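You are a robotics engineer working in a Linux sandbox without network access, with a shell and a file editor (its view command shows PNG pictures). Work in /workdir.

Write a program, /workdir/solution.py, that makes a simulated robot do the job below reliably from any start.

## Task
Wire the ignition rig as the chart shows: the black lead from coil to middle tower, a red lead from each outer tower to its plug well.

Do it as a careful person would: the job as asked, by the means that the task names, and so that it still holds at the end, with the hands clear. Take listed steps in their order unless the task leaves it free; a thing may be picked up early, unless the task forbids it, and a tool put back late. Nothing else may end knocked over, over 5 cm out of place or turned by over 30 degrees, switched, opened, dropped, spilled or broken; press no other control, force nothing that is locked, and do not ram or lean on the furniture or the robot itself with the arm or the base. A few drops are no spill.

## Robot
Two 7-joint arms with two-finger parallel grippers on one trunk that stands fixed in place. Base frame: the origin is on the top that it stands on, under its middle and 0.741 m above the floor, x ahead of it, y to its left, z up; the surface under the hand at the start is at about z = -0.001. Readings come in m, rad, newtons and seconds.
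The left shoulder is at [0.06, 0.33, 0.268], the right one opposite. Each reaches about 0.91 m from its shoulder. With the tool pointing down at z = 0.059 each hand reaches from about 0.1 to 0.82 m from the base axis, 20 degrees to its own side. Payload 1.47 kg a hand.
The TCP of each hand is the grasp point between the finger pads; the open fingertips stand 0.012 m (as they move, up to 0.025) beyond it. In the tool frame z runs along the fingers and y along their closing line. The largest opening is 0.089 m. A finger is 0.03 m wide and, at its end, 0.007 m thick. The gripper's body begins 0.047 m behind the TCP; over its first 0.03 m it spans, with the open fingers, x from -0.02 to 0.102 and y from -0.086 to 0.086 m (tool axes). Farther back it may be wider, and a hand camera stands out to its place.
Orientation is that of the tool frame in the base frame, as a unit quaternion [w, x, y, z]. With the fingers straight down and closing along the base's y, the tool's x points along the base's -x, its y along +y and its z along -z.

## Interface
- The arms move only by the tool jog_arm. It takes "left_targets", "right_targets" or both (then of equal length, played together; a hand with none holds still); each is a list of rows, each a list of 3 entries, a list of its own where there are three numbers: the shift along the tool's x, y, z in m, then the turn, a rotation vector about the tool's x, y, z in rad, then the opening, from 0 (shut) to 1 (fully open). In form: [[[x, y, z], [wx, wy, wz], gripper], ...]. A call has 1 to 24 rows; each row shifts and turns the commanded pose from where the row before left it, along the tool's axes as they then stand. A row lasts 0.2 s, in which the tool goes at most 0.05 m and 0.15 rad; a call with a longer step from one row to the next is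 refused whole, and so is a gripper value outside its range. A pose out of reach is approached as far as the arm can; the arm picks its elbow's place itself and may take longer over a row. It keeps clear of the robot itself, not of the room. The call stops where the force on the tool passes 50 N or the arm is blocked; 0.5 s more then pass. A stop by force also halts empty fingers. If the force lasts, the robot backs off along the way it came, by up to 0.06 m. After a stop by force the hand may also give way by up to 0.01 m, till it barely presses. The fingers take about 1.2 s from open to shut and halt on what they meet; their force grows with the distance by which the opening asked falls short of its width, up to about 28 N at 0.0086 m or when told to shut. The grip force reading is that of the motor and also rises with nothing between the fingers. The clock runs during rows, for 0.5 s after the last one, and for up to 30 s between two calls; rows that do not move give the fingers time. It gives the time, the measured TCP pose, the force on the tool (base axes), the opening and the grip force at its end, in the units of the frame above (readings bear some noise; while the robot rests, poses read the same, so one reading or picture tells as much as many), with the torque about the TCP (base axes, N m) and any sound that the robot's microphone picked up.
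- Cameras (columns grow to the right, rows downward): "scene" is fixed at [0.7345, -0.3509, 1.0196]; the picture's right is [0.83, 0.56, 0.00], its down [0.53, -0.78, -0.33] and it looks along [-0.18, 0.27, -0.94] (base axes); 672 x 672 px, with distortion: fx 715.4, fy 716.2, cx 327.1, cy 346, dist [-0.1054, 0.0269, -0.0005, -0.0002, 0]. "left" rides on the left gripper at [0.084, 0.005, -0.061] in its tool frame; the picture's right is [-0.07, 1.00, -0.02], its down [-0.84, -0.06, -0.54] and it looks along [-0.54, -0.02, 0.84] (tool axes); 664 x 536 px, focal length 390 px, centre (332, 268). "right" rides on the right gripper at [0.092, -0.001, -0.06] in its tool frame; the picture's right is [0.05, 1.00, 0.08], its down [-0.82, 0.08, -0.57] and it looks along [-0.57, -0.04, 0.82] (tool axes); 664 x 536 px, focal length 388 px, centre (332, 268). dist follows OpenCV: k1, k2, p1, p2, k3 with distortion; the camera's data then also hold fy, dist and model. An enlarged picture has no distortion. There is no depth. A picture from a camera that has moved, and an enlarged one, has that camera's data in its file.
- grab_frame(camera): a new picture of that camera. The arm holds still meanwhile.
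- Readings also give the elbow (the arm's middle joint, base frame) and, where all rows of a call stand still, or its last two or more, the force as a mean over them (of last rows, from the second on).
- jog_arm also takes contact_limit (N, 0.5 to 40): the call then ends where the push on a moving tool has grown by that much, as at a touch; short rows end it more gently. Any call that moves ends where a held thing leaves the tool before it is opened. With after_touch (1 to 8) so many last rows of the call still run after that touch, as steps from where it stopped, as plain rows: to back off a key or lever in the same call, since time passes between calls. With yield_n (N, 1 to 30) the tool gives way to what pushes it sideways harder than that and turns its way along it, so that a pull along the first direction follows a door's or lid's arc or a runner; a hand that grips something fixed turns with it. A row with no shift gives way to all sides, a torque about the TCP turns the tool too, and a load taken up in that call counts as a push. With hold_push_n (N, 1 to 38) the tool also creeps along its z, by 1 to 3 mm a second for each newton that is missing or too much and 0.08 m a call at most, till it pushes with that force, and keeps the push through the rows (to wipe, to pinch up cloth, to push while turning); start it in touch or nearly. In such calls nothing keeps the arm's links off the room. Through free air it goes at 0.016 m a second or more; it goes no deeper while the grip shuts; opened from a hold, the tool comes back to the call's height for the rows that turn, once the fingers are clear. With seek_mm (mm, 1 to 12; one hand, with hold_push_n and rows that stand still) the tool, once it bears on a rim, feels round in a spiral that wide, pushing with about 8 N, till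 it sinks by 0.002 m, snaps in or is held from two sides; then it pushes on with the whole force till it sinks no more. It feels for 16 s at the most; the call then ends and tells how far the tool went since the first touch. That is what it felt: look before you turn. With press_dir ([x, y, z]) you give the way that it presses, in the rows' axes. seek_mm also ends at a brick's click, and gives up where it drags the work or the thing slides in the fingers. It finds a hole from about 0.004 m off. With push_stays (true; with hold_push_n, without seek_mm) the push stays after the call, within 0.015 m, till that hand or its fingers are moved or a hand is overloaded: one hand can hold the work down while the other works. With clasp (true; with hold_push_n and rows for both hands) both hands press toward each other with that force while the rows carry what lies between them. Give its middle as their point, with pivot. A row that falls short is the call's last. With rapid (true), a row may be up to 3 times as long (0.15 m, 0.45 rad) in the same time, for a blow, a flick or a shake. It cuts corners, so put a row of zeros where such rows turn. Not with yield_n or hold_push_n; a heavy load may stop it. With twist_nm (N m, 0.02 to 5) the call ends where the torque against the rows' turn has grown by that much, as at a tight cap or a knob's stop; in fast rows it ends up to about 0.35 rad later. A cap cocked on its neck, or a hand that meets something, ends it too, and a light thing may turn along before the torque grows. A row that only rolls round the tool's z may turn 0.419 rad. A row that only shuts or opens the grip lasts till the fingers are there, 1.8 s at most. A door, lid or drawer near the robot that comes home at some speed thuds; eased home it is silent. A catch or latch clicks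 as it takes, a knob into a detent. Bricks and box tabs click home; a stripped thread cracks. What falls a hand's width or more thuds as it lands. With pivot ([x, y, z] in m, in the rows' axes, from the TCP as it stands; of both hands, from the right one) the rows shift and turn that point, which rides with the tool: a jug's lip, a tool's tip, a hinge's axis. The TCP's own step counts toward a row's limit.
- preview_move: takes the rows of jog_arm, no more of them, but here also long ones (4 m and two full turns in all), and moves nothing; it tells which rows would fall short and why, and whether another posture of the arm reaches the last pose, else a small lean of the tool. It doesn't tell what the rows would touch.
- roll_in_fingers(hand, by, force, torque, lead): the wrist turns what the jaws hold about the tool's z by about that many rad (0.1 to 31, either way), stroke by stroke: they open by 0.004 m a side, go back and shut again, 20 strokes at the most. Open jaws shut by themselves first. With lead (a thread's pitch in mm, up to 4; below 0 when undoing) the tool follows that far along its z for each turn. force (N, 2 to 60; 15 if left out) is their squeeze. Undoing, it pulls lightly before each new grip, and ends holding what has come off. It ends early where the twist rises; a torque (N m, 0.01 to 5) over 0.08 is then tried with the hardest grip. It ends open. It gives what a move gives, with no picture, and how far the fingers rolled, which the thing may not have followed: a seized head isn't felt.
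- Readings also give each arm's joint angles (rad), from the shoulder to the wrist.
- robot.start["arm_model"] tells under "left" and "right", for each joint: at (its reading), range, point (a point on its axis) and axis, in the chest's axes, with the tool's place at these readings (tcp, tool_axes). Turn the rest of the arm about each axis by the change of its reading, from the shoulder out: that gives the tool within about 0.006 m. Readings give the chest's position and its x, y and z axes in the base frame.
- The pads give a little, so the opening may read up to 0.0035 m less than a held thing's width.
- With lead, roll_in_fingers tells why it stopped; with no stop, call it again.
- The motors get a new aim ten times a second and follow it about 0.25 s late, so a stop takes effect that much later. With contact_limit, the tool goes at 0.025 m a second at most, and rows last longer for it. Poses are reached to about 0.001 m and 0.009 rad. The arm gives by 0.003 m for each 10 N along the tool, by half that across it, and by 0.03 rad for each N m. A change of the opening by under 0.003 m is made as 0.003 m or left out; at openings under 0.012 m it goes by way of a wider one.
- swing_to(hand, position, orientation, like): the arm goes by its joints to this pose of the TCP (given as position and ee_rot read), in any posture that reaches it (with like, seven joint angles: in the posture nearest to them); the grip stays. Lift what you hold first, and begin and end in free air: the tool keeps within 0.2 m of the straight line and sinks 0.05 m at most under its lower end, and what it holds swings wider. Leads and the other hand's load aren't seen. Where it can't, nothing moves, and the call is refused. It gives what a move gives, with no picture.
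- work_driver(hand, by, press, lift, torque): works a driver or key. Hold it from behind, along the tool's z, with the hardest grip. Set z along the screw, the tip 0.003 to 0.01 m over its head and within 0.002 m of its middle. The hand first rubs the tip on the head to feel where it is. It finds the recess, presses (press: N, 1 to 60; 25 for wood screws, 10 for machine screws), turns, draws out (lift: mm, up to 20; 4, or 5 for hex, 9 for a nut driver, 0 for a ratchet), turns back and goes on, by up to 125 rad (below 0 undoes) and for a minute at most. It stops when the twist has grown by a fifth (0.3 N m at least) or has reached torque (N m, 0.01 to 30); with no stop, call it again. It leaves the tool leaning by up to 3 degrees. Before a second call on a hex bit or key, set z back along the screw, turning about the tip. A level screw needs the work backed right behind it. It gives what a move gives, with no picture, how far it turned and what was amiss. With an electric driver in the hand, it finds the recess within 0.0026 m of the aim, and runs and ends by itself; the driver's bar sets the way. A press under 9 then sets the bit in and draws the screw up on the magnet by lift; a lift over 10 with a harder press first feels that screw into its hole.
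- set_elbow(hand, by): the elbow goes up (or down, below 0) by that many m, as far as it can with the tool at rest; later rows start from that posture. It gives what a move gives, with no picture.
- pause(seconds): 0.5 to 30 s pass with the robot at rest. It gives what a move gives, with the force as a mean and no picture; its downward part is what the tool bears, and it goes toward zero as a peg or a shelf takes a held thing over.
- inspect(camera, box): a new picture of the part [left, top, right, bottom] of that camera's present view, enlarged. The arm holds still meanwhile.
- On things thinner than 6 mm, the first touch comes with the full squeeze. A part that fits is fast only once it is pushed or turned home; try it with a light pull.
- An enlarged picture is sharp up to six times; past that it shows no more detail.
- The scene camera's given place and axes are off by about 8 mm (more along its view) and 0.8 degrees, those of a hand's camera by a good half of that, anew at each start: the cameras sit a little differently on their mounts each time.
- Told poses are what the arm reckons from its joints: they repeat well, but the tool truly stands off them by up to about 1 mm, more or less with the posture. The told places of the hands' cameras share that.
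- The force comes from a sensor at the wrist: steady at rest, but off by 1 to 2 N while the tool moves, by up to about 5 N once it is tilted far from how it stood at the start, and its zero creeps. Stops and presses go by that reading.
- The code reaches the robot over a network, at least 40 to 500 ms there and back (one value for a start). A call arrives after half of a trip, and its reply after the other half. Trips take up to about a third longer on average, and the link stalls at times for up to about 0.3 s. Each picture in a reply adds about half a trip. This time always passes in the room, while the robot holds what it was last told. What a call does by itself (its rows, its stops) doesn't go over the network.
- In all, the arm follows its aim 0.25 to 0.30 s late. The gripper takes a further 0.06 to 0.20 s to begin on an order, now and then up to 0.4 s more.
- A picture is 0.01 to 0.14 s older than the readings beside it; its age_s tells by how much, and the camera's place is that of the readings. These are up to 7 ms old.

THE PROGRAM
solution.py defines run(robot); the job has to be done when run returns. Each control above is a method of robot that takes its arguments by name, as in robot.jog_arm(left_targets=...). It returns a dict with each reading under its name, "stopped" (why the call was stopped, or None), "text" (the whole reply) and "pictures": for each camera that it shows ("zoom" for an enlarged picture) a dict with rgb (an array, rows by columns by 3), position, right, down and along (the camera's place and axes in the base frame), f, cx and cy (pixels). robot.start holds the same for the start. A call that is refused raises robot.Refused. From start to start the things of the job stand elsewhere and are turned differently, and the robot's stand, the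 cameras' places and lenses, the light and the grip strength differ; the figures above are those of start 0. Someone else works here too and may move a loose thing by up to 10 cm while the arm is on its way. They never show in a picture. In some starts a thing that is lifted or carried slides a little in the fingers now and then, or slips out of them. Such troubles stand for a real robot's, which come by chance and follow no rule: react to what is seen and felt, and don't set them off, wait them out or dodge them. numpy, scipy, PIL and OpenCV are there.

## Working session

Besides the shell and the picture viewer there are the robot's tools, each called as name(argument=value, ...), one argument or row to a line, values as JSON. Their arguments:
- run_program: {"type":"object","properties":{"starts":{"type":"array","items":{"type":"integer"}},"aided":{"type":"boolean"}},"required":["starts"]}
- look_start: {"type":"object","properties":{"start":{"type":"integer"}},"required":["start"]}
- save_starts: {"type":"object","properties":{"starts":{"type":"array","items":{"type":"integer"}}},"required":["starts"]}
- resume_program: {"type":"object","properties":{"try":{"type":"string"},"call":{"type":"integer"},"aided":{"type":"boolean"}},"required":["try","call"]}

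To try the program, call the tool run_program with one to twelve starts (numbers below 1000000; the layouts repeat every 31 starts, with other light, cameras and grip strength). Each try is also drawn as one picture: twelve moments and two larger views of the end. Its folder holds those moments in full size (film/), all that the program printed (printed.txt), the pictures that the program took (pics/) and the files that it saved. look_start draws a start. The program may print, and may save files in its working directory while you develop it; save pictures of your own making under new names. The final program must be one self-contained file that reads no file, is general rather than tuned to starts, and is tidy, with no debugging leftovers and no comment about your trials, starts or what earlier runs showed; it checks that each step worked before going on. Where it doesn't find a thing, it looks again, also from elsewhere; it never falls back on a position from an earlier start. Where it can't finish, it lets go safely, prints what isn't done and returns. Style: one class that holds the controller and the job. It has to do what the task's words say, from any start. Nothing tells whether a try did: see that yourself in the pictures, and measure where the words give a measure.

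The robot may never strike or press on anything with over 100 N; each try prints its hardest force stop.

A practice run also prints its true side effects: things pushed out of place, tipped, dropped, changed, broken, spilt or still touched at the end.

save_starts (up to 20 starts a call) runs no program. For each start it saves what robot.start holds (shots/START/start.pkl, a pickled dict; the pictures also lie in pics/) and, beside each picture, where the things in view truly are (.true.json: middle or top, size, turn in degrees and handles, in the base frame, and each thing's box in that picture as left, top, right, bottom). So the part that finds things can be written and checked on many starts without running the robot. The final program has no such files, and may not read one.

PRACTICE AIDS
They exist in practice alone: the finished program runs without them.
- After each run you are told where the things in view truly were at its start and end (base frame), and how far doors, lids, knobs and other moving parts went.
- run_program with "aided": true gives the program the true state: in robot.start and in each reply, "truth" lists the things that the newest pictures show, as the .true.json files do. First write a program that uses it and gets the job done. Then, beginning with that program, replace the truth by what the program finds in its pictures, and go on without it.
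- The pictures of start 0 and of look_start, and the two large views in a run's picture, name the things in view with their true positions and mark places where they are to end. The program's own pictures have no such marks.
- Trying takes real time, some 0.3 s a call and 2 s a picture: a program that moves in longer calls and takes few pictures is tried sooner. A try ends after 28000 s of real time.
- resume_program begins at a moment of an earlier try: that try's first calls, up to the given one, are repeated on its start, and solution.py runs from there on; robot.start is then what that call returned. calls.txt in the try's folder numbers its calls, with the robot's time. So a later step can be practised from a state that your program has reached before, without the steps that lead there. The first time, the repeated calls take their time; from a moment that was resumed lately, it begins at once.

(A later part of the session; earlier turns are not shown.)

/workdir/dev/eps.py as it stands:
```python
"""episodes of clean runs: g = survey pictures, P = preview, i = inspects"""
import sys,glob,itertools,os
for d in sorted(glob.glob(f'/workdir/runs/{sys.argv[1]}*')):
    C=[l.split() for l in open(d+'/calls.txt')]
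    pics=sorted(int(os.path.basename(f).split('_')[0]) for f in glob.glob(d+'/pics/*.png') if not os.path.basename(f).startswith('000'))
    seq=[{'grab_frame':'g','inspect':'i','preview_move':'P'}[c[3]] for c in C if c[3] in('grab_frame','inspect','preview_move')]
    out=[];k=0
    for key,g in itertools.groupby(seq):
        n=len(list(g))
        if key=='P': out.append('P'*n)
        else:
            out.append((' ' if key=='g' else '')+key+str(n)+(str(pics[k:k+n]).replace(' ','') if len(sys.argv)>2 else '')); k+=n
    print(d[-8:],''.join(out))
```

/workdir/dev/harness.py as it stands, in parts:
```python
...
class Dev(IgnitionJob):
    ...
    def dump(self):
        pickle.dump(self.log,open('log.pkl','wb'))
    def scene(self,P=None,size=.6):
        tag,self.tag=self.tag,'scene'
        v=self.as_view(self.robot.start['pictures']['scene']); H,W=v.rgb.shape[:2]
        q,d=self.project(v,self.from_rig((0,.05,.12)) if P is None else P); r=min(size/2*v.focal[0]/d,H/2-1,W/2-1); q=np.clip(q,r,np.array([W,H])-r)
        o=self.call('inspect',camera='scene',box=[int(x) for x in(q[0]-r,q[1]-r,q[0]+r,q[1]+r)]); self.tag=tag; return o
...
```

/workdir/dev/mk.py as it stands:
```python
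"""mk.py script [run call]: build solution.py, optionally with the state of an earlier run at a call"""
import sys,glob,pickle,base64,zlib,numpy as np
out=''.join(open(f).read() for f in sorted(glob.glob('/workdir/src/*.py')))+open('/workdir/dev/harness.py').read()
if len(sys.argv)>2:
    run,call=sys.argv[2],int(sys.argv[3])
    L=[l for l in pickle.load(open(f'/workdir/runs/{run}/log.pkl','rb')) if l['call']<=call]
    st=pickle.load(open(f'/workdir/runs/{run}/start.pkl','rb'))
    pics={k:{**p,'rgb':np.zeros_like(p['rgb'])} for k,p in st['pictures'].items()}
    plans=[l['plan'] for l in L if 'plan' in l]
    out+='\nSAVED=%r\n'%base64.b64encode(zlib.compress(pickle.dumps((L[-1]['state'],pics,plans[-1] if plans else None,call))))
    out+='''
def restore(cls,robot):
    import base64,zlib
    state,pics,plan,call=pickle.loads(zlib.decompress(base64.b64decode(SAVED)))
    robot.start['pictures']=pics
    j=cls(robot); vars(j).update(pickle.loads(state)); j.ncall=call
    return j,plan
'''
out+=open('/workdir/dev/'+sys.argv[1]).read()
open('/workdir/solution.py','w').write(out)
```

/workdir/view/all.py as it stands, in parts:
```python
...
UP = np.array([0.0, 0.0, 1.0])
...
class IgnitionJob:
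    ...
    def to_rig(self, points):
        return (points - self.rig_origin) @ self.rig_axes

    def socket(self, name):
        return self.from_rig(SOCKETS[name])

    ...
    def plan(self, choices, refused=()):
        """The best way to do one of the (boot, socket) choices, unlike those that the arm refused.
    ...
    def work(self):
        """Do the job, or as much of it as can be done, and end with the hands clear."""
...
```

```bash
cd /workdir/dev; cat > run_far.py <<'E'
class Far(Dev):
    def seek_ends(self,colour,tied):
        B=super().seek_ends(colour,tied)
        return [b for b in B if colour=='black' or self.to_rig(b.face)[0]>0]
    def open_leads(self):
        return [] if 'D' in self.plugged else super().open_leads()
    def carry(self,plan):
        ok=super().carry(plan)
        if plan.socket=='D': self.scene(self.socket('D')+.08*UP,.45)
        return ok
def run(robot):
    j=Far(robot)
    try: j.work()
    finally: j.dump()
E
python mk.py run_far.py
```

```text
(no output)
```

run_program(
  starts=[309,311,307,301,308,306],
  aided=true,
)

```text
start 309: the program ran to its end; ended at 289 s after 167 calls; force stops 0; side effects: none; picture: runs/037_start309/film.png
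truly, at the start (base frame, m): coil lead middle [0.549, -0.172, 0.005]; black lead boot middle [0.389, -0.172, 0.009], turned 93.0 degrees; black lead boot middle [0.709, -0.17, 0.009], turned -93.0 degrees; red plug lead middle [0.464, -0.145, 0.005]; red lead boot middle [0.223, -0.146, 0.009], turned -96.0 degrees; red lead boot middle [0.704, -0.143, 0.009], turned -101.0 degrees; red plug lead middle [0.633, -0.117, 0.005]; red lead boot middle [0.393, -0.118, 0.009], turned -109.0 degrees; red lead boot middle [0.873, -0.115, 0.009], turned 107.0 degrees; red plug lead middle [0.463, -0.091, 0.005]; red lead boot middle [0.223, -0.092, 0.009], turned -96.0 degrees; red lead boot middle [0.703, -0.089, 0.009], turned -101.0 degrees; red plug lead middle [0.633, -0.063, 0.005]; red lead boot middle [0.393, -0.064, 0.009], turned -109.0 degrees; red lead boot middle [0.873, -0.061, 0.009], turned 107.0 degrees; ignition rig middle [0.549, -0.267, 0.057], turned 0.0 degrees
truly, at the end (base frame, m): coil lead middle [0.686, -0.262, 0.211]; black lead boot middle [0.744, -0.266, 0.119], turned -173.0 degrees; black lead boot middle [0.634, -0.267, 0.125], turned -89.0 degrees; red plug lead middle [0.464, -0.144, 0.005]; red lead boot middle [0.223, -0.146, 0.009], turned 96.0 degrees; red lead boot middle [0.704, -0.143, 0.009], turned -93.0 degrees; red plug lead middle [0.633, -0.116, 0.005]; red lead boot middle [0.393, -0.116, 0.009], turned -101.0 degrees; red lead boot middle [0.873, -0.115, 0.009], turned 105.0 degrees; red plug lead middle [0.571, -0.186, 0.169]; red lead boot middle [0.504, -0.05, 0.018], turned 10.0 degrees; red lead boot middle [0.658, -0.291, 0.116], turned -108.0 degrees; red plug lead middle [0.633, -0.06, 0.005]; red lead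 boot middle [0.394, -0.062, 0.009], turned -89.0 degrees; red lead boot middle [0.873, -0.061, 0.009], turned 106.0 degrees; ignition chart middle [0.542, 0.294, 0.125], turned 1.0 degrees
Wired: coil to middle, D to 2, 1 to A, B to 3, C to 4

start 311: the program ran to its end; ended at 241 s after 160 calls; force stops 0; side effects: none; picture: runs/037_start311/film.png
truly, at the start (base frame, m): coil lead middle [0.531, -0.166, 0.005]; black lead boot middle [0.371, -0.178, 0.009], turned 97.0 degrees; black lead boot middle [0.69, -0.153, 0.009], turned -89.0 degrees; red plug lead middle [0.444, -0.145, 0.005]; red lead boot middle [0.205, -0.165, 0.009], turned -92.0 degrees; red lead boot middle [0.683, -0.126, 0.009], turned -97.0 degrees; red plug lead middle [0.611, -0.105, 0.005]; red lead boot middle [0.372, -0.124, 0.009], turned -105.0 degrees; red lead boot middle [0.851, -0.085, 0.009], turned 112.0 degrees; red plug lead middle [0.44, -0.092, 0.005]; red lead boot middle [0.2, -0.111, 0.009], turned -92.0 degrees; red lead boot middle [0.679, -0.072, 0.009], turned -97.0 degrees; red plug lead middle [0.607, -0.051, 0.005]; red lead boot middle [0.368, -0.07, 0.009], turned -105.0 degrees; red lead boot middle [0.846, -0.032, 0.009], turned 112.0 degrees; ignition rig middle [0.539, -0.261, 0.057], turned 5.0 degrees
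truly, at the end (base frame, m): coil lead middle [0.675, -0.246, 0.211]; black lead boot middle [0.733, -0.245, 0.119], turned 176.0 degrees; black lead boot middle [0.623, -0.254, 0.125], turned -103.0 degrees; red plug lead middle [0.444, -0.145, 0.005]; red lead boot middle [0.205, -0.165, 0.009], turned 121.0 degrees; red lead boot middle [0.683, -0.126, 0.009], turned -89.0 degrees; red plug lead middle [0.611, -0.104, 0.005]; red lead boot middle [0.372, -0.123, 0.009], turned -89.0 degrees; red lead boot middle [0.851, -0.085, 0.009], turned 130.0 degrees; red plug lead middle [0.555, -0.191, 0.186]; red lead boot middle [0.492, -0.104, 0.028], turned 2.0 degrees; red lead boot middle [0.649, -0.276, 0.115], turned -87.0 degrees; red plug lead middle [0.607, -0.051, 0.005]; red lead boot middle [0.368, -0.07, 0.009], turned -100.0 degrees; red lead boot middle [0.846, -0.031, 0.009], turned -179.0 degrees; ignition chart middle [0.536, 0.299, 0.125], turned 1.0 degrees
Wired: coil to middle, D to 2, 1 to A, B to 3, C to 4

start 307: the program ran to its end; ended at 280 s after 157 calls; force stops 0; side effects: none; picture: runs/037_start307/film.png
truly, at the start (base frame, m): coil lead middle [0.548, -0.143, 0.006]; black lead boot middle [0.388, -0.154, 0.01], turned 96.0 degrees; black lead boot middle [0.707, -0.132, 0.01], turned -89.0 degrees; red plug lead middle [0.461, -0.122, 0.006]; red lead boot middle [0.7, -0.105, 0.01], turned -97.0 degrees; red plug lead middle [0.629, -0.083, 0.006]; red lead boot middle [0.389, -0.099, 0.01], turned -105.0 degrees; red lead boot middle [0.868, -0.067, 0.01], turned 111.0 degrees; red plug lead middle [0.457, -0.068, 0.006]; red lead boot middle [0.218, -0.084, 0.01], turned -92.0 degrees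; red lead boot middle [0.697, -0.051, 0.01], turned -97.0 degrees; red plug lead middle [0.625, -0.029, 0.006]; red lead boot middle [0.386, -0.046, 0.01], turned -105.0 degrees; red lead boot middle [0.865, -0.013, 0.01], turned 111.0 degrees; ignition rig middle [0.554, -0.238, 0.057], turned 4.0 degrees; ignition board middle [0.549, -0.167, -0.003], turned 4.0 degrees
truly, at the end (base frame, m): coil lead middle [0.691, -0.227, 0.211]; black lead boot middle [0.749, -0.225, 0.119], turned -157.0 degrees; black lead boot middle [0.639, -0.233, 0.125], turned -94.0 degrees; red plug lead middle [0.461, -0.121, 0.006]; red lead boot middle [0.222, -0.138, 0.01], turned 118.0 degrees; red lead boot middle [0.701, -0.105, 0.01], turned -86.0 degrees; red plug lead middle [0.629, -0.082, 0.006]; red lead boot middle [0.389, -0.089, 0.01], turned -165.0 degrees; red lead boot middle [0.868, -0.067, 0.01], turned -96.0 degrees; red plug lead middle [0.545, -0.185, 0.177]; red lead boot middle [0.411, -0.118, 0.028], turned 26.0 degrees; red lead boot middle [0.665, -0.255, 0.115], turned -80.0 degrees; red plug lead middle [0.625, -0.024, 0.005]; red lead boot middle [0.385, -0.014, 0.003], turned -40.0 degrees; red lead boot middle [0.865, -0.012, 0.01], turned 95.0 degrees; ignition chart middle [0.494, 0.324, 0.126], turned 4.0 degrees
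Wired: coil to middle, D to 2, 1 to A, B to 3, C to 4

start 301: the program ran to its end; ended at 250 s after 173 calls; force stops 0; side effects: none; picture: runs/037_start301/film.png
truly, at the start (base frame, m): coil lead middle [0.548, 0.236, 0.007]; black lead boot middle [0.707, 0.248, 0.011], turned -83.0 degrees; black lead boot middle [0.388, 0.224, 0.011], turned 91.0 degrees; red plug lead middle [0.634, 0.215, 0.006]; red lead boot middle [0.874, 0.233, 0.011], turned 88.0 degrees; red lead boot middle [0.395, 0.198, 0.011], turned 83.0 degrees; red plug lead middle [0.467, 0.176, 0.006]; red lead boot middle [0.706, 0.193, 0.011], turned 75.0 degrees; red lead boot middle [0.227, 0.158, 0.011], turned -69.0 degrees; red plug lead middle [0.638, 0.161, 0.006]; red lead boot middle [0.878, 0.179, 0.011], turned 88.0 degrees; red lead boot middle [0.399, 0.144, 0.011], turned 83.0 degrees; red plug lead middle [0.471, 0.122, 0.006]; red lead boot middle [0.71, 0.14, 0.011], turned 75.0 degrees; red lead boot middle [0.231, 0.104, 0.011], turned -69.0 degrees; ignition chart middle [0.562, -0.233, 0.126], turned -175.0 degrees
truly, at the end (base frame, m): coil lead middle [0.405, 0.319, 0.211]; black lead boot middle [0.456, 0.326, 0.126], turned -91.0 degrees; black lead boot middle [0.346, 0.317, 0.12], turned -179.0 degrees; red plug lead middle [0.634, 0.215, 0.006]; red lead boot middle [0.874, 0.233, 0.011], turned 78.0 degrees; red lead boot middle [0.395, 0.197, 0.011], turned 18.0 degrees; red plug lead middle [0.467, 0.176, 0.006]; red lead boot middle [0.706, 0.193, 0.011], turned 83.0 degrees; red lead boot middle [0.227, 0.158, 0.011], turned -60.0 degrees; red plug lead middle [0.55, 0.287, 0.181]; red lead boot middle [0.682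, 0.238, 0.029], turned -152.0 degrees; red lead boot middle [0.43, 0.347, 0.116], turned 104.0 degrees; red plug lead middle [0.471, 0.122, 0.006]; red lead boot middle [0.71, 0.14, 0.011], turned 76.0 degrees; red lead boot middle [0.231, 0.104, 0.011], turned -36.0 degrees
Wired: coil to middle, D to 2, 1 to A, B to 3, C to 4

start 308: the program ran to its end; ended at 265 s after 157 calls; force stops 0; side effects: none; picture: runs/037_start308/film.png
truly, at the start (base frame, m): coil lead middle [0.52, 0.158, 0.01]; black lead boot middle [0.68, 0.152, 0.014], turned -90.0 degrees; black lead boot middle [0.36, 0.162, 0.014], turned 85.0 degrees; red plug lead middle [0.604, 0.127, 0.01]; red lead boot middle [0.844, 0.12, 0.014], turned 82.0 degrees; red lead boot middle [0.364, 0.135, 0.014], turned 77.0 degrees; red plug lead middle [0.433, 0.106, 0.01]; red lead boot middle [0.673, 0.098, 0.014], turned 69.0 degrees; red lead boot middle [0.193, 0.114, 0.014], turned -75.0 degrees; red plug lead middle [0.602, 0.074, 0.01]; red lead boot middle [0.842, 0.066, 0.014], turned 82.0 degrees; red lead boot middle [0.362, 0.081, 0.014], turned 77.0 degrees; red plug lead middle [0.431, 0.052, 0.01]; red lead boot middle [0.671, 0.044, 0.014], turned 69.0 degrees; red lead boot middle [0.191, 0.06, 0.014], turned -75.0 degrees; ignition rig middle [0.523, 0.253, 0.061], turned 178.0 degrees
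truly, at the end (base frame, m): coil lead middle [0.389, 0.255, 0.215]; black lead boot middle [0.438, 0.256, 0.13], turned -69.0 degrees; black lead boot middle [0.328, 0.259, 0.123], turned -178.0 degrees; red plug lead middle [0.604, 0.127, 0.01]; red lead boot middle [0.844, 0.12, 0.014], turned 77.0 degrees; red lead boot middle [0.364, 0.134, 0.014], turned 35.0 degrees; red plug lead middle [0.433, 0.105, 0.01]; red lead boot middle [0.673, 0.098, 0.014], turned -77.0 degrees; red lead boot middle [0.193, 0.114, 0.014], turned 80.0 degrees; red plug lead middle [0.523, 0.2, 0.181]; red lead boot middle [0.631, 0.097, 0.031], turned -152.0 degrees; red lead boot middle [0.415, 0.281, 0.12], turned 82.0 degrees; red plug lead middle [0.432, 0.051, 0.01]; red lead boot middle [0.671, 0.044, 0.014], turned -86.0 degrees; red lead boot middle [0.192, 0.06, 0.014], turned 82.0 degrees; ignition chart middle [0.488, -0.311, 0.13], turned 178.0 degrees
Wired: coil to middle, D to 2, 1 to A, B to 3, C to 4

start 306: the program ran to its end; ended at 232 s after 157 calls; force stops 0; side effects: none; picture: runs/037_start306/film.png
truly, at the start (base frame, m): coil lead middle [0.533, -0.159, 0.006]; black lead boot middle [0.374, -0.175, 0.009], turned 98.0 degrees; black lead boot middle [0.692, -0.141, 0.009], turned -87.0 degrees; red plug lead middle [0.446, -0.14, 0.005]; red lead boot middle [0.207, -0.166, 0.009], turned -90.0 degrees; red lead boot middle [0.684, -0.115, 0.009], turned -95.0 degrees; red plug lead middle [0.612, -0.095, 0.005]; red lead boot middle [0.373, -0.121, 0.009], turned -103.0 degrees; red lead boot middle [0.851, -0.069, 0.009], turned 113.0 degrees; red plug lead middle [0.44, -0.087, 0.005]; red lead boot middle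 [0.201, -0.112, 0.009], turned -90.0 degrees; red lead boot middle [0.679, -0.061, 0.009], turned -95.0 degrees; red plug lead middle [0.606, -0.042, 0.005]; red lead boot middle [0.367, -0.067, 0.009], turned -103.0 degrees; red lead boot middle [0.845, -0.016, 0.009], turned 113.0 degrees; ignition rig middle [0.543, -0.253, 0.057], turned 6.0 degrees
truly, at the end (base frame, m): coil lead middle [0.679, -0.236, 0.211]; black lead boot middle [0.738, -0.232, 0.119], turned 169.0 degrees; black lead boot middle [0.628, -0.245, 0.125], turned -95.0 degrees; red plug lead middle [0.446, -0.14, 0.005]; red lead boot middle [0.207, -0.166, 0.009], turned -102.0 degrees; red lead boot middle [0.684, -0.114, 0.009], turned -84.0 degrees; red plug lead middle [0.612, -0.095, 0.005]; red lead boot middle [0.373, -0.119, 0.009], turned -111.0 degrees; red lead boot middle [0.851, -0.069, 0.009], turned -118.0 degrees; red plug lead middle [0.532, -0.204, 0.18]; red lead boot middle [0.402, -0.149, 0.028], turned 19.0 degrees; red lead boot middle [0.654, -0.266, 0.115], turned -67.0 degrees; red plug lead middle [0.606, -0.042, 0.005]; red lead boot middle [0.367, -0.067, 0.009], turned -106.0 degrees; red lead boot middle [0.845, -0.016, 0.009], turned -121.0 degrees; ignition chart middle [0.447, 0.307, 0.125], turned 1.0 degrees
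Wired: coil to middle, D to 2, 1 to A, B to 3, C to 4
```

```bash
cd /workdir; cat src/*.py > solution.py; for d in runs/037*; do echo $d; grep -h "PLAN D\|RIG MOVED\|FAILED\|STOP\|PLUGGED D\|heard" $d/say.txt | cut -c1-170; done
```

```text
runs/037_start301
[130 t=181 r=353 c=36] PLAN D [167, 177, 7] c9.6 g59/5.0/-6 r-2 side-81 [-204, 101]
[155 t=229 r=449 c=37] PLUGGED D
runs/037_start306
[112 t=161 r=301 c=36] PLAN D [167, 177, 8] c8.1 g60/6.1/-3 r0 side-73 [-193, 101]
[139 t=209 r=404 c=36] PLUGGED D
runs/037_start307
[111 t=193 r=328 c=36] PLAN D [166, 177, 8] c6.8 g9/5.9/3 r-1 side-90 [-208, 105]
[138 t=249 r=446 c=36] PLUGGED D
runs/037_start308
[115 t=189 r=335 c=37] PLAN D [166, 178, 8] c8.8 g48/6.6/-3 r0 side-97 [-210, 107]
[139 t=241 r=441 c=37] PLUGGED D
runs/037_start309
[118 t=200 r=361 c=36] PLAN D [167, 177, 8] c7.6 g60/6.5/-6 r-0 side-107 [-217, 111]
[149 t=262 r=494 c=36] PLUGGED D
runs/037_start311
[114 t=168 r=308 c=35] PLAN D [167, 177, 8] c7.9 g11/6.2/-0 r0 side-98 [-178, 106]
[142 t=218 r=422 c=35] PLUGGED D
```

```bash
cd /workdir; cat src/*.py > solution.py; python -c "import solution; print('ok')"; awk 'length>110' solution.py | wc -l; diff <(cat view/src_029/*.py) solution.py; rm -rf view/src_038; cp -r src view/src_038; md5sum solution.py
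```

```text
ok
0
383a384,389
>     def loop_distance(self, points, limit, own):
>         """Distance from the cables' loops and from what they enclose; the own lead doesn't count."""
>         loops = [np.linspace(arch, arch[::-1], 14)[:7].reshape(-1, 3)
>                  for name, arch in self.arches.items() if name != own]
>         return self.cloud_distance(np.vstack([np.zeros((0, 3)), *loops]), points, limit) - CABLE_RADIUS
> 
393,396c399
<         loops = [np.linspace(arch, arch[::-1], 14)[:7].reshape(-1, 3)
<                  for name, arch in self.arches.items() if name != own]
<         soft = self.cloud_distance(np.vstack([np.zeros((0, 3)), *loops]), points, limit)
<         return np.array([hard - radii, soft - radii - CABLE_RADIUS])
---
>         return np.array([hard, self.loop_distance(points, limit, own)]) - radii
1152a1156,1162
>     def snagging(self, lead, places, axes):
>         """The cost of carries in which the hand sweeps so close by a loop that it could hook it."""
>         points, radii = self.hand_balls(places, axes)
>         strides = np.diff(points, axis=1)
>         room = self.loop_distance(points[:, 1:] - strides / 2, 0.12, lead.tied) - radii - length(strides) / 2
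>         return 2 * excess(1, room / 0.01).max((1, 2)) ** 2
> 
1234a1245
>                  + self.snagging(lead, places[:, 2:-3], axes[:, 2:-3])
25ab59c33a98c5967e4d9fefae87291a  solution.py
```

run_program(
  starts=[313,314,315,316,317,318,319,320,321,322,323,324],
)

```text
start 313: the simulator could not run this start; take another

start 314: the program ran to its end; ended at 753 s after 440 calls; force stops 0; side effects: none; picture: runs/038_start314/film.png
truly, at the start (base frame, m): coil lead middle [0.552, 0.175, 0.006]; black lead boot middle [0.711, 0.161, 0.01], turned -93.0 degrees; black lead boot middle [0.392, 0.189, 0.01], turned 82.0 degrees; red plug lead middle [0.634, 0.141, 0.006]; red lead boot middle [0.873, 0.119, 0.01], turned 79.0 degrees; red lead boot middle [0.395, 0.161, 0.01], turned 74.0 degrees; red plug lead middle [0.462, 0.129, 0.006]; red lead boot middle [0.701, 0.107, 0.01], turned 66.0 degrees; red lead boot middle [0.223, 0.15, 0.01], turned -78.0 degrees; red plug lead middle [0.629, 0.087, 0.006]; red lead boot middle [0.868, 0.065, 0.01], turned 79.0 degrees; red lead boot middle [0.39, 0.108, 0.01], turned 74.0 degrees; red plug lead middle [0.457, 0.075, 0.006]; red lead boot middle [0.697, 0.054, 0.01], turned 66.0 degrees; red lead boot middle [0.218, 0.096, 0.01], turned -78.0 degrees; ignition chart middle [0.532, -0.29, 0.126], turned 176.0 degrees
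truly, at the end (base frame, m): coil lead middle [0.425, 0.28, 0.211]; black lead boot middle [0.476, 0.278, 0.127], turned -84.0 degrees; black lead boot middle [0.366, 0.287, 0.119], turned 165.0 degrees; red plug lead middle [0.527, 0.258, 0.223]; red lead boot middle [0.57, 0.269, 0.077], turned 107.0 degrees; red lead boot middle [0.449, 0.256, 0.115], turned -111.0 degrees; red plug lead middle [0.629, 0.278, 0.211]; red lead boot middle [0.749, 0.254, 0.077], turned 66.0 degrees; red lead boot middle [0.502, 0.299, 0.115], turned 5.0 degrees; red plug lead middle [0.579, 0.261, 0.224]; red lead boot middle [0.63, 0.264, 0.077], turned 125.0 degrees; red lead boot middle [0.497, 0.252, 0.116], turned -134.0 degrees; red plug lead middle [0.581, 0.285, 0.214]; red lead boot middle [0.454, 0.304, 0.116], turned -89.0 degrees; red lead boot middle [0.69, 0.259, 0.077], turned 20.0 degrees; ignition chart middle [0.532, -0.29, 0.126], turned 176.0 degrees
Wired: coil to middle, D to 2, 1 to A, B to 3, C to 4

start 315: the program ran to its end; ended at 747 s after 405 calls; force stops 0; side effects: none; picture: runs/038_start315/film.png
truly, at the start (base frame, m): coil lead middle [0.533, -0.246, 0.009]; black lead boot middle [0.373, -0.234, 0.012], turned 88.0 degrees; black lead boot middle [0.692, -0.257, 0.012], turned -97.0 degrees; red plug lead middle [0.45, -0.213, 0.008]; red lead boot middle [0.21, -0.196, 0.012], turned -100.0 degrees; red lead boot middle [0.689, -0.229, 0.012], turned -105.0 degrees; red plug lead middle [0.621, -0.198, 0.008]; red lead boot middle [0.382, -0.181, 0.012], turned -113.0 degrees; red lead boot middle [0.861, -0.214, 0.012], turned 103.0 degrees; red plug lead middle [0.454, -0.159, 0.008]; red lead boot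 middle [0.214, -0.142, 0.012], turned -100.0 degrees; red lead boot middle [0.693, -0.176, 0.012], turned -105.0 degrees; red plug lead middle [0.625, -0.144, 0.008]; red lead boot middle [0.386, -0.127, 0.012], turned -113.0 degrees; red lead boot middle [0.865, -0.161, 0.012], turned 103.0 degrees; ignition rig middle [0.526, -0.341, 0.06], turned -4.0 degrees
truly, at the end (base frame, m): coil lead middle [0.664, -0.349, 0.214]; black lead boot middle [0.721, -0.355, 0.122], turned -179.0 degrees; black lead boot middle [0.611, -0.348, 0.128], turned -113.0 degrees; red plug lead middle [0.503, -0.354, 0.215]; red lead boot middle [0.633, -0.373, 0.118], turned 68.0 degrees; red lead boot middle [0.397, -0.332, 0.08], turned 9.0 degrees; red plug lead middle [0.539, -0.33, 0.215]; red lead boot middle [0.588, -0.322, 0.119], turned -40.0 degrees; red lead boot middle [0.457, -0.336, 0.08], turned 31.0 degrees; red plug lead middle [0.455, -0.346, 0.214]; red lead boot middle [0.337, -0.328, 0.08], turned -72.0 degrees; red lead boot middle [0.585, -0.369, 0.118], turned 148.0 degrees; red plug lead middle [0.567, -0.325, 0.227]; red lead boot middle [0.516, -0.341, 0.08], turned -127.0 degrees; red lead boot middle [0.637, -0.325, 0.118], turned 64.0 degrees; ignition rig middle [0.526, -0.341, 0.06], turned -4.0 degrees
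Wired: coil to middle, D to 2, 1 to A, B to 3, C to 4

start 316: the program ran to its end; ended at 819 s after 392 calls; force stops 0; side effects: none; picture: runs/038_start316/film.png
truly, at the start (base frame, m): coil lead middle [0.516, 0.134, 0.01]; black lead boot middle [0.676, 0.122, 0.014], turned -92.0 degrees; black lead boot middle [0.356, 0.145, 0.014], turned 82.0 degrees; red plug lead middle [0.599, 0.101, 0.01]; red lead boot middle [0.838, 0.084, 0.014], turned 81.0 degrees; red lead boot middle [0.359, 0.118, 0.014], turned 77.0 degrees; red plug lead middle [0.427, 0.086, 0.01]; red lead boot middle [0.667, 0.069, 0.014], turned 63.0 degrees; red lead boot middle [0.188, 0.103, 0.014], turned -78.0 degrees; red plug lead middle [0.595, 0.047, 0.01]; red lead boot middle [0.834, 0.03, 0.014], turned 81.0 degrees; red lead boot middle [0.356, 0.064, 0.014], turned 77.0 degrees; red plug lead middle [0.424, 0.032, 0.01]; red lead boot middle [0.663, 0.015, 0.014], turned 62.0 degrees; red lead boot middle [0.184, 0.049, 0.014], turned -78.0 degrees; ignition rig middle [0.523, 0.229, 0.061], turned 176.0 degrees
truly, at the end (base frame, m): coil lead middle [0.387, 0.234, 0.215]; black lead boot middle [0.328, 0.243, 0.123], turned -67.0 degrees; black lead boot middle [0.439, 0.235, 0.131], turned -25.0 degrees; red plug lead middle [0.455, 0.231, 0.197]; red lead boot middle [0.532, 0.228, 0.082], turned -154.0 degrees; red lead boot middle [0.412, 0.213, 0.119], turned -114.0 degrees; red plug lead middle [0.535, 0.247, 0.218]; red lead boot middle [0.416, 0.262, 0.12], turned -77.0 degrees; red lead boot middle [0.652, 0.22, 0.081], turned -46.0 degrees; red plug lead middle [0.545, 0.219, 0.227]; red lead boot middle [0.593,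 0.224, 0.081], turned 122.0 degrees; red lead boot middle [0.461, 0.21, 0.12], turned -134.0 degrees; red plug lead middle [0.591, 0.236, 0.216]; red lead boot middle [0.712, 0.216, 0.082], turned 75.0 degrees; red lead boot middle [0.464, 0.258, 0.12], turned 13.0 degrees; ignition chart middle [0.556, -0.332, 0.13], turned 176.0 degrees
Wired: coil to middle, D to 2, 1 to A, B to 3, C to 4

start 317: the program ran to its end; ended at 716 s after 375 calls; force stops 0; side effects: none; picture: runs/038_start317/film.png
truly, at the start (base frame, m): coil lead middle [0.542, -0.195, 0.004]; black lead boot middle [0.382, -0.189, 0.008], turned 90.0 degrees; black lead boot middle [0.702, -0.201, 0.008], turned -96.0 degrees; red plug lead middle [0.459, -0.165, 0.004]; red lead boot middle [0.698, -0.174, 0.008], turned -104.0 degrees; red plug lead middle [0.629, -0.144, 0.004]; red lead boot middle [0.39, -0.135, 0.008], turned -112.0 degrees; red lead boot middle [0.869, -0.154, 0.008], turned 105.0 degrees; red plug lead middle [0.461, -0.111, 0.004]; red lead boot middle [0.221, -0.101, 0.008], turned -99.0 degrees; red lead boot middle [0.7, -0.12, 0.008], turned -104.0 degrees; red plug lead middle [0.631, -0.09, 0.004]; red lead boot middle [0.392, -0.081, 0.008], turned -112.0 degrees; red lead boot middle [0.871, -0.1, 0.008], turned 105.0 degrees; ignition rig middle [0.539, -0.291, 0.056], turned -2.0 degrees; ignition chart middle [0.558, 0.269, 0.124], turned -4.0 degrees
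truly, at the end (base frame, m): coil lead middle [0.676, -0.293, 0.21]; black lead boot middle [0.734, -0.298, 0.118], turned 175.0 degrees; black lead boot middle [0.623, -0.294, 0.124], turned -103.0 degrees; red plug lead middle [0.612, -0.251, 0.203]; red lead boot middle [0.648, -0.271, 0.114], turned -70.0 degrees; red lead boot middle [0.529, -0.29, 0.076], turned 61.0 degrees; red plug lead middle [0.472, -0.298, 0.21]; red lead boot middle [0.349, -0.283, 0.076], turned -78.0 degrees; red lead boot middle [0.599, -0.317, 0.114], turned 144.0 degrees; red plug lead middle [0.521, -0.306, 0.212]; red lead boot middle [0.646, -0.319, 0.114], turned 58.0 degrees; red lead boot middle [0.409, -0.286, 0.077], turned 87.0 degrees; red plug lead middle [0.578, -0.266, 0.19]; red lead boot middle [0.6, -0.269, 0.114], turned -38.0 degrees; red lead boot middle [0.469, -0.288, 0.076], turned 33.0 degrees
Wired: coil to middle, D to 2, 1 to A, B to 3, C to 4

start 318: the program ran to its end; ended at 724 s after 393 calls; force stops 0; side effects: none; picture: runs/038_start318/film.png
truly, at the start (base frame, m): coil lead middle [0.504, -0.116, 0.007]; black lead boot middle [0.345, -0.133, 0.011], turned 98.0 degrees; black lead boot middle [0.663, -0.099, 0.011], turned -88.0 degrees; red plug lead middle [0.417, -0.098, 0.007]; red lead boot middle [0.178, -0.123, 0.011], turned -89.0 degrees; red lead boot middle [0.655, -0.073, 0.011], turned -93.0 degrees; red plug lead middle [0.583, -0.053, 0.007]; red lead boot middle [0.344, -0.078, 0.011], turned -107.0 degrees; red lead boot middle [0.822, -0.028, 0.011], turned 112.0 degrees; red plug lead middle [0.411, -0.044, 0.007]; red lead boot middle [0.172, -0.069, 0.011], turned -89.0 degrees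; red lead boot middle [0.65, -0.019, 0.011], turned -93.0 degrees; red plug lead middle [0.577, 0.0, 0.007]; red lead boot middle [0.339, -0.025, 0.011], turned -107.0 degrees; red lead boot middle [0.816, 0.025, 0.011], turned 112.0 degrees; ignition rig middle [0.514, -0.211, 0.059], turned 6.0 degrees
truly, at the end (base frame, m): coil lead middle [0.653, -0.2, 0.213]; black lead boot middle [0.709, -0.191, 0.121], turned 170.0 degrees; black lead boot middle [0.599, -0.203, 0.127], turned -97.0 degrees; red plug lead middle [0.573, -0.195, 0.164]; red lead boot middle [0.504, -0.212, 0.079], turned 35.0 degrees; red lead boot middle [0.621, -0.176, 0.118], turned 82.0 degrees; red plug lead middle [0.498, -0.228, 0.215]; red lead boot middle [0.625, -0.224, 0.117], turned 82.0 degrees; red lead boot middle [0.385, -0.225, 0.079], turned 94.0 degrees; red plug lead middle [0.443, -0.228, 0.213]; red lead boot middle [0.326, -0.231, 0.079], turned -67.0 degrees; red lead boot middle [0.577, -0.229, 0.117], turned 127.0 degrees; red plug lead middle [0.51, -0.167, 0.214]; red lead boot middle [0.573, -0.181, 0.117], turned -24.0 degrees; red lead boot middle [0.445, -0.218, 0.079], turned 103.0 degrees; ignition chart middle [0.494, 0.346, 0.127], turned 7.0 degrees
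Wired: coil to middle, D to 2, 1 to A, B to 3, C to 4

start 319: the program ran to its end; ended at 795 s after 426 calls; force stops 0; side effects: none; picture: runs/038_start319/film.png
truly, at the start (base frame, m): coil lead middle [0.557, 0.217, 0.006]; black lead boot middle [0.717, 0.213, 0.01], turned -89.0 degrees; black lead boot middle [0.397, 0.22, 0.01], turned 85.0 degrees; red plug lead middle [0.641, 0.188, 0.006]; red lead boot middle [0.881, 0.183, 0.01], turned 82.0 degrees; red lead boot middle [0.401, 0.193, 0.01], turned 77.0 degrees; red plug lead middle [0.471, 0.165, 0.006]; red lead boot middle [0.711, 0.159, 0.01], turned 69.0 degrees; red lead boot middle [0.231, 0.17, 0.01], turned -74.0 degrees; red plug lead middle [0.64, 0.134, 0.006]; red lead boot middle [0.88, 0.129, 0.01], turned 82.0 degrees; red lead boot middle [0.4, 0.139, 0.01], turned 77.0 degrees; red plug lead middle [0.47, 0.111, 0.006]; red lead boot middle [0.71, 0.105, 0.01], turned 69.0 degrees; red lead boot middle [0.23, 0.116, 0.01], turned -74.0 degrees; ignition chart middle [0.541, -0.253, 0.126], turned -180.0 degrees
truly, at the end (base frame, m): coil lead middle [0.424, 0.313, 0.211]; black lead boot middle [0.475, 0.315, 0.126], turned -94.0 degrees; black lead boot middle [0.364, 0.316, 0.119], turned 159.0 degrees; red plug lead middle [0.532, 0.297, 0.222]; red lead boot middle [0.57, 0.312, 0.077], turned 137.0 degrees; red lead boot middle [0.45, 0.291, 0.115], turned -115.0 degrees; red plug lead middle [0.557, 0.281, 0.218]; red lead boot middle [0.498, 0.291, 0.116], turned -99.0 degrees; red lead boot middle [0.629, 0.311, 0.077], turned -155.0 degrees; red plug lead middle [0.62, 0.342, 0.207]; red lead boot middle [0.499, 0.338, 0.115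], turned 103.0 degrees; red lead boot middle [0.749, 0.309, 0.078], turned -138.0 degrees; red plug lead middle [0.587, 0.334, 0.211]; red lead boot middle [0.451, 0.339, 0.117], turned -111.0 degrees; red lead boot middle [0.69, 0.31, 0.078], turned -92.0 degrees; ignition chart middle [0.541, -0.253, 0.126], turned -180.0 degrees
Wired: coil to middle, D to 2, 1 to A, B to 3, C to 4

start 320: the program ran to its end; ended at 875 s after 437 calls; force stops 0; side effects: none; picture: runs/038_start320/film.png
truly, at the start (base frame, m): coil lead middle [0.546, 0.187, 0.007]; black lead boot middle [0.706, 0.185, 0.011], turned -88.0 degrees; black lead boot middle [0.386, 0.188, 0.011], turned 86.0 degrees; red plug lead middle [0.631, 0.159, 0.007]; red lead boot middle [0.871, 0.157, 0.011], turned 83.0 degrees; red lead boot middle [0.391, 0.161, 0.011], turned 78.0 degrees; red plug lead middle [0.461, 0.133, 0.007]; red lead boot middle [0.701, 0.131, 0.011], turned 70.0 degrees; red lead boot middle [0.221, 0.135, 0.011], turned -73.0 degrees; red plug lead middle [0.63, 0.105, 0.007]; red lead boot middle [0.871, 0.103, 0.011], turned 83.0 degrees; red lead boot middle [0.391, 0.107, 0.011], turned 78.0 degrees; red plug lead middle [0.46, 0.079, 0.007]; red lead boot middle [0.7, 0.077, 0.011], turned 70.0 degrees; red lead boot middle [0.22, 0.081, 0.011], turned -73.0 degrees; ignition rig middle [0.547, 0.282, 0.058], turned 180.0 degrees
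truly, at the end (base frame, m): coil lead middle [0.412, 0.282, 0.212]; black lead boot middle [0.462, 0.284, 0.127], turned -86.0 degrees; black lead boot middle [0.352, 0.283, 0.12], turned -174.0 degrees; red plug lead middle [0.537, 0.291, 0.209]; red lead boot middle [0.557, 0.282, 0.078], turned 143.0 degrees; red lead boot middle [0.438, 0.259, 0.117], turned -112.0 degrees; red plug lead middle [0.61, 0.293, 0.213]; red lead boot middle [0.737, 0.281, 0.079], turned 67.0 degrees; red lead boot middle [0.487, 0.307, 0.117], turned 42.0 degrees; red plug lead middle [0.548, 0.262, 0.223]; red lead boot middle [0.486, 0.259, 0.116], turned 144.0 degrees; red lead boot middle [0.617, 0.281, 0.078], turned -9.0 degrees; red plug lead middle [0.567, 0.297, 0.214]; red lead boot middle [0.439, 0.307, 0.116], turned -83.0 degrees; red lead boot middle [0.677, 0.281, 0.078], turned 17.0 degrees; ignition chart middle [0.537, -0.28, 0.127], turned -180.0 degrees
Wired: coil to middle, D to 2, 1 to A, B to 3, C to 4

start 321: the program ran to its end; ended at 737 s after 406 calls; force stops 0; side effects: none; picture: runs/038_start321/film.png
truly, at the start (base frame, m): coil lead middle [0.527, -0.117, 0.006]; black lead boot middle [0.368, -0.135, 0.009], turned 99.0 degrees; black lead boot middle [0.686, -0.099, 0.009], turned -87.0 degrees; red plug lead middle [0.44, -0.1, 0.005]; red lead boot middle [0.201, -0.126, 0.009], turned -90.0 degrees; red lead boot middle [0.678, -0.073, 0.009], turned -95.0 degrees; red plug lead middle [0.606, -0.054, 0.005]; red lead boot middle [0.367, -0.08, 0.009], turned -103.0 degrees; red lead boot middle [0.844, -0.027, 0.009], turned 113.0 degrees; red plug lead middle [0.434, -0.046, 0.005]; red lead boot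 middle [0.195, -0.073, 0.009], turned -90.0 degrees; red lead boot middle [0.672, -0.019, 0.009], turned -95.0 degrees; red plug lead middle [0.599, 0.0, 0.005]; red lead boot middle [0.361, -0.027, 0.009], turned -103.0 degrees; red lead boot middle [0.838, 0.027, 0.009], turned 113.0 degrees; ignition rig middle [0.538, -0.212, 0.057], turned 6.0 degrees
truly, at the end (base frame, m): coil lead middle [0.676, -0.194, 0.211]; black lead boot middle [0.732, -0.19, 0.119], turned -150.0 degrees; black lead boot middle [0.622, -0.203, 0.126], turned -102.0 degrees; red plug lead middle [0.483, -0.236, 0.21]; red lead boot middle [0.35, -0.233, 0.077], turned -63.0 degrees; red lead boot middle [0.602, -0.229, 0.116], turned 104.0 degrees; red plug lead middle [0.524, -0.249, 0.203]; red lead boot middle [0.596, -0.181, 0.115], turned -31.0 degrees; red lead boot middle [0.468, -0.22, 0.077], turned -139.0 degrees; red plug lead middle [0.568, -0.201, 0.223]; red lead boot middle [0.528, -0.213, 0.077], turned -106.0 degrees; red lead boot middle [0.644, -0.176, 0.116], turned 91.0 degrees; red plug lead middle [0.52, -0.236, 0.212]; red lead boot middle [0.649, -0.224, 0.115], turned 87.0 degrees; red lead boot middle [0.409, -0.226, 0.077], turned 49.0 degrees; ignition chart middle [0.483, 0.34, 0.125], turned 6.0 degrees
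Wired: coil to middle, D to 2, 1 to A, B to 3, C to 4

start 322: the simulator could not run this start; take another

start 323: the simulator could not run this start; take another

start 324: the program ran to its end; ended at 776 s after 376 calls; force stops 0; side effects: none; picture: runs/038_start324/film.png
truly, at the start (base frame, m): coil lead middle [0.559, -0.178, 0.009]; black lead boot middle [0.399, -0.182, 0.013], turned 94.0 degrees; black lead boot middle [0.719, -0.173, 0.013], turned -92.0 degrees; red plug lead middle [0.473, -0.153, 0.009]; red lead boot middle [0.233, -0.16, 0.013], turned -95.0 degrees; red lead boot middle [0.713, -0.146, 0.013], turned -100.0 degrees; red plug lead middle [0.642, -0.121, 0.009]; red lead boot middle [0.402, -0.128, 0.013], turned -108.0 degrees; red lead boot middle [0.882, -0.114, 0.013], turned 109.0 degrees; red plug lead middle [0.471, -0.099, 0.009]; red lead boot middle [0.231, -0.106, 0.013], turned -95.0 degrees; red lead boot middle [0.711, -0.092, 0.013], turned -100.0 degrees; red plug lead middle [0.64, -0.067, 0.009]; red lead boot middle [0.401, -0.074, 0.013], turned -108.0 degrees; red lead boot middle [0.88, -0.06, 0.013], turned 109.0 degrees; ignition rig middle [0.561, -0.273, 0.06], turned 2.0 degrees
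truly, at the end (base frame, m): coil lead middle [0.699, -0.267, 0.215]; black lead boot middle [0.757, -0.267, 0.123], turned -168.0 degrees; black lead boot middle [0.646, -0.271, 0.129], turned -102.0 degrees; red plug lead middle [0.607, -0.261, 0.192]; red lead boot middle [0.622, -0.248, 0.119], turned -34.0 degrees; red lead boot middle [0.492, -0.275, 0.081], turned 42.0 degrees; red plug lead middle [0.602, -0.256, 0.227]; red lead boot middle [0.67, -0.246, 0.119], turned -68.0 degrees; red lead boot middle [0.551, -0.273, 0.081], turned 174.0 degrees; red plug lead middle [0.491, -0.285, 0.214]; red lead boot middle [0.372, -0.279, 0.08], turned -70.0 degrees; red lead boot middle [0.623, -0.295, 0.119], turned 150.0 degrees; red plug lead middle [0.543, -0.289, 0.217]; red lead boot middle [0.671, -0.294, 0.119], turned 70.0 degrees; red lead boot middle [0.432, -0.277, 0.081], turned 86.0 degrees; ignition chart middle [0.539, 0.286, 0.129], turned 2.0 degrees
Wired: coil to middle, D to 2, 1 to A, B to 3, C to 4
```

```bash
cd /workdir; python dev/eps.py 038; sed -n 38,110p runs/038_start314/calls.txt | awk '{printf "%s:%s %s | ", $1,$2,$4} END {print ""}'
```

```text
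start314  g11Pi2 g4Pi1 g4Pi2 g4Pi2 g4Pi2 g4Pi2 g4Pi4 g4Pi2 g8Pi2 g4Pi2 g8Pi2 g4
start315  g11Pi2 g4Pi2 g4Pi2 g4Pi2 g4Pi2 g4Pi2 g4Pi2 g4Pi2 g4Pi1 g4Pi2 g4Pi2 g4
start316  g11Pi2 g4Pi2 g4Pi2 g8Pi2 g4Pi2 g4Pi2 g4Pi2 g4Pi2 g4Pi2 g4Pi2 g4
start317  g11Pi2 g4Pi2 g4Pi2 g4Pi2 g4Pi2 g4Pi2 g4Pi2 g4Pi2 g4Pi2 g4Pi2 g4
start318  g11Pi2 g4Pi2 g4Pi2 g4Pi3 g4Pi2 g4Pi2 g4Pi2 g4Pi2 g4Pi2 g4Pi2 g4
start319  g11Pi2 g4Pi8 g4Pi2 g4Pi2 g4Pi3 g4Pi2 g4Pi2 g4Pi2 g4Pi2 g4Pi2 g4
start320  g11Pi2 g4Pi3 g8Pi2 g4Pi2 g4Pi1 g8Pi2 g4Pi2 g4Pi2 g4Pi2 g4Pi2 g4Pi2 g4
start321  g11Pi2 g4Pi2 g4Pi1 g4Pi2 g4Pi2 g4Pi2 g4Pi2 g4Pi2 g4Pi2 g4Pi2 g4Pi2 g4
start324  g11Pi2 g4Pi2 g4Pi2 g4Pi2 g4Pi2 g4Pi2 g4Pi2 g4Pi2 g4Pi2 g4Pi2 g4
38:62.8 swing_to | 39:63.8 jog_arm | 40:64.0 preview_move | 41:64.1 inspect | 42:66.0 jog_arm | 43:68.2 jog_arm | 44:69.6 jog_arm | 45:71.7 jog_arm | 46:72.7 jog_arm | 47:74.0 jog_arm | 48:75.2 jog_arm | 49:78.9 jog_arm | 50:84.3 jog_arm | 51:85.3 jog_arm | 52:85.5 inspect | 53:86.8 jog_arm | 54:88.1 jog_arm | 55:89.3 jog_arm | 56:90.6 jog_arm | 57:91.8 jog_arm | 58:93.0 jog_arm | 59:94.5 jog_arm | 60:95.7 jog_arm | 61:98.6 jog_arm | 62:101.2 swing_to | 63:102.3 jog_arm | 64:102.4 grab_frame | 65:104.1 swing_to | 66:105.2 jog_arm | 67:105.3 grab_frame | 68:107.6 swing_to | 69:108.6 jog_arm | 70:108.8 grab_frame | 71:110.9 swing_to | 72:111.9 jog_arm | 73:112.1 grab_frame | 74:123.0 swing_to | 75:124.0 jog_arm | 76:124.2 preview_move | 77:124.3 inspect | 78:126.1 jog_arm | 79:128.4 jog_arm | 80:129.8 jog_arm | 81:132.5 jog_arm | 82:137.3 jog_arm | 83:138.8 jog_arm | 84:141.0 jog_arm | 85:143.5 swing_to | 86:144.5 jog_arm | 87:144.7 grab_frame | 88:146.6 swing_to | 89:147.6 jog_arm | 90:147.7 grab_frame | 91:149.9 swing_to | 92:151.0 jog_arm | 93:151.1 grab_frame | 94:153.2 swing_to | 95:154.2 jog_arm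 | 96:154.3 grab_frame | 97:165.4 swing_to | 98:166.4 jog_arm | 99:166.5 preview_move | 100:166.7 inspect | 101:168.6 jog_arm | 102:170.8 jog_arm | 103:172.2 jog_arm | 104:174.1 jog_arm | 105:177.5 jog_arm | 106:177.7 inspect | 107:179.0 jog_arm | 108:180.3 jog_arm | 109:181.5 jog_arm | 110:182.8 jog_arm | 
```

```bash
cd /workdir; cat > dev/peek3.py <<'E'
import numpy as np
from scipy.spatial.transform import Rotation
def run(robot):
    s=robot.start; h='left'
    R=Rotation.from_quat(np.roll(s[h+'_ee_rot'],-1)).as_matrix()
    def show(r):
        T=robot.grab_frame(camera=h).get('truth',[])+robot.grab_frame(camera='scene').get('truth',[])
        t=min([x for x in T if 'boot' in x['name']],key=lambda x:np.linalg.norm(np.array(x['centre'])-r[h+'_position']))
        rig=[x for x in T if x['name']=='ignition rig']
        print(r[h+'_position'],r[h+'_contact_force'],r[h+'_grip_width'],r.get('heard'),t['centre'],t['tilt'],rig and (rig[0]['centre'],rig[0]['foot_top_z']))
    show(s)
    for dz in (-.003,-.003,-.003,-.003,.008,.004,.0015,.001,-.0025):
        r=robot.jog_arm(**{h+'_targets':[[list(R.T@[0,0,dz/2]),[0,0,0],0.]]*2+[[[0,0,0],[0,0,0],0.]]}); print(dz,end=' '); show(r)
E
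cp dev/peek3.py solution.py
```

```text
(no output)
```

resume_program(
  try="038_start314",
  call=59,
  aided=true,
)

```text
start 314: the program ran to its end; ended at 110 s after 29 calls; force stops 0; side effects: ig coil lead a is still touched; picture: runs/039_start314/film.png
truly, at the start (base frame, m): coil lead middle [0.552, 0.175, 0.006]; black lead boot middle [0.711, 0.161, 0.01], turned -93.0 degrees; black lead boot middle [0.392, 0.189, 0.01], turned 82.0 degrees; red plug lead middle [0.634, 0.141, 0.006]; red lead boot middle [0.873, 0.119, 0.01], turned 79.0 degrees; red lead boot middle [0.395, 0.161, 0.01], turned 74.0 degrees; red plug lead middle [0.462, 0.129, 0.006]; red lead boot middle [0.701, 0.107, 0.01], turned 66.0 degrees; red lead boot middle [0.223, 0.15, 0.01], turned -78.0 degrees; red plug lead middle [0.629, 0.087, 0.006]; red lead boot middle [0.868, 0.065, 0.01], turned 79.0 degrees; red lead boot middle [0.39, 0.108, 0.01], turned 74.0 degrees; red plug lead middle [0.457, 0.075, 0.006]; red lead boot middle [0.697, 0.054, 0.01], turned 66.0 degrees; red lead boot middle [0.218, 0.096, 0.01], turned -78.0 degrees; ignition chart middle [0.532, -0.29, 0.126], turned 176.0 degrees
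truly, at the end (base frame, m): coil lead middle [0.491, 0.186, 0.194]; black lead boot middle [0.476, 0.278, 0.125], turned -68.0 degrees; red plug lead middle [0.634, 0.14, 0.006]; red lead boot middle [0.394, 0.16, 0.01], turned -84.0 degrees; red plug lead middle [0.462, 0.128, 0.006]; red lead boot middle [0.701, 0.107, 0.01], turned 74.0 degrees; red plug lead middle [0.629, 0.085, 0.006]; red lead boot middle [0.389, 0.097, 0.01], turned 65.0 degrees; red plug lead middle [0.458, 0.075, 0.006]; red lead boot middle [0.697, 0.054, 0.01], turned 61.0 degrees; ignition rig middle [0.56, 0.27, 0.057], turned 175.0 degrees; ignition board middle [0.554, 0.199, -0.003], turned 175.0 degrees; ignition chart middle [0.532, -0.29, 0.126], turned 176.0 degrees
[0.4689, 0.2997, 0.1345] [-1.8, -1.5, 3.0] 0.0168 None [0.475, 0.278, 0.127] 0 ([0.56, 0.27, 0.057], [0.001, 0.113])
-0.003 [0.4691, 0.2999, 0.1344] [-4.5, -1.9, 7.9] 0.0168 None [0.476, 0.278, 0.127] 1 ([0.56, 0.27, 0.057], [0.001, 0.113])
-0.003 [0.4691, 0.2999, 0.1332] [-4.9, -0.7, 12.5] 0.0168 None [0.475, 0.278, 0.125] 1 ([0.56, 0.27, 0.057], [0.001, 0.113])
-0.003 [0.4693, 0.2999, 0.133] [-8.0, -1.0, 21.6] 0.0168 None [0.476, 0.278, 0.125] 1 ([0.56, 0.27, 0.057], [0.001, 0.113])
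-0.003 [0.4694, 0.3, 0.1328] [-10.2, -0.4, 29.3] 0.0168 None [0.476, 0.278, 0.125] 1 ([0.56, 0.27, 0.057], [0.001, 0.113])
0.008 [0.4693, 0.2996, 0.1331] [-1.0, -2.3, 7.0] 0.0168 None [0.476, 0.278, 0.125] 0 ([0.56, 0.27, 0.057], [0.001, 0.113])
0.004 [0.4694, 0.2994, 0.1333] [0.5, -3.8, -2.5] 0.0168 None [0.476, 0.278, 0.125] 1 ([0.56, 0.27, 0.057], [0.001, 0.113])
0.0015 [0.4694, 0.2994, 0.1334] [1.1, -3.9, -4.9] 0.0168 None [0.476, 0.278, 0.125] 1 ([0.56, 0.27, 0.057], [0.001, 0.113])
0.001 [0.4696, 0.2993, 0.1336] [1.8, -4.1, -7.4] 0.0168 None [0.476, 0.278, 0.125] 1 ([0.56, 0.27, 0.057], [0.001, 0.113])
-0.0025 [0.4696, 0.2994, 0.1335] [0.2, -3.6, -2.5] 0.0168 None [0.476, 0.278, 0.125] 1 ([0.56, 0.27, 0.057], [0.001, 0.113])
```

```bash
cd /workdir; cat src/*.py > solution.py; md5sum solution.py
```

```text
25ab59c33a98c5967e4d9fefae87291a  solution.py
```

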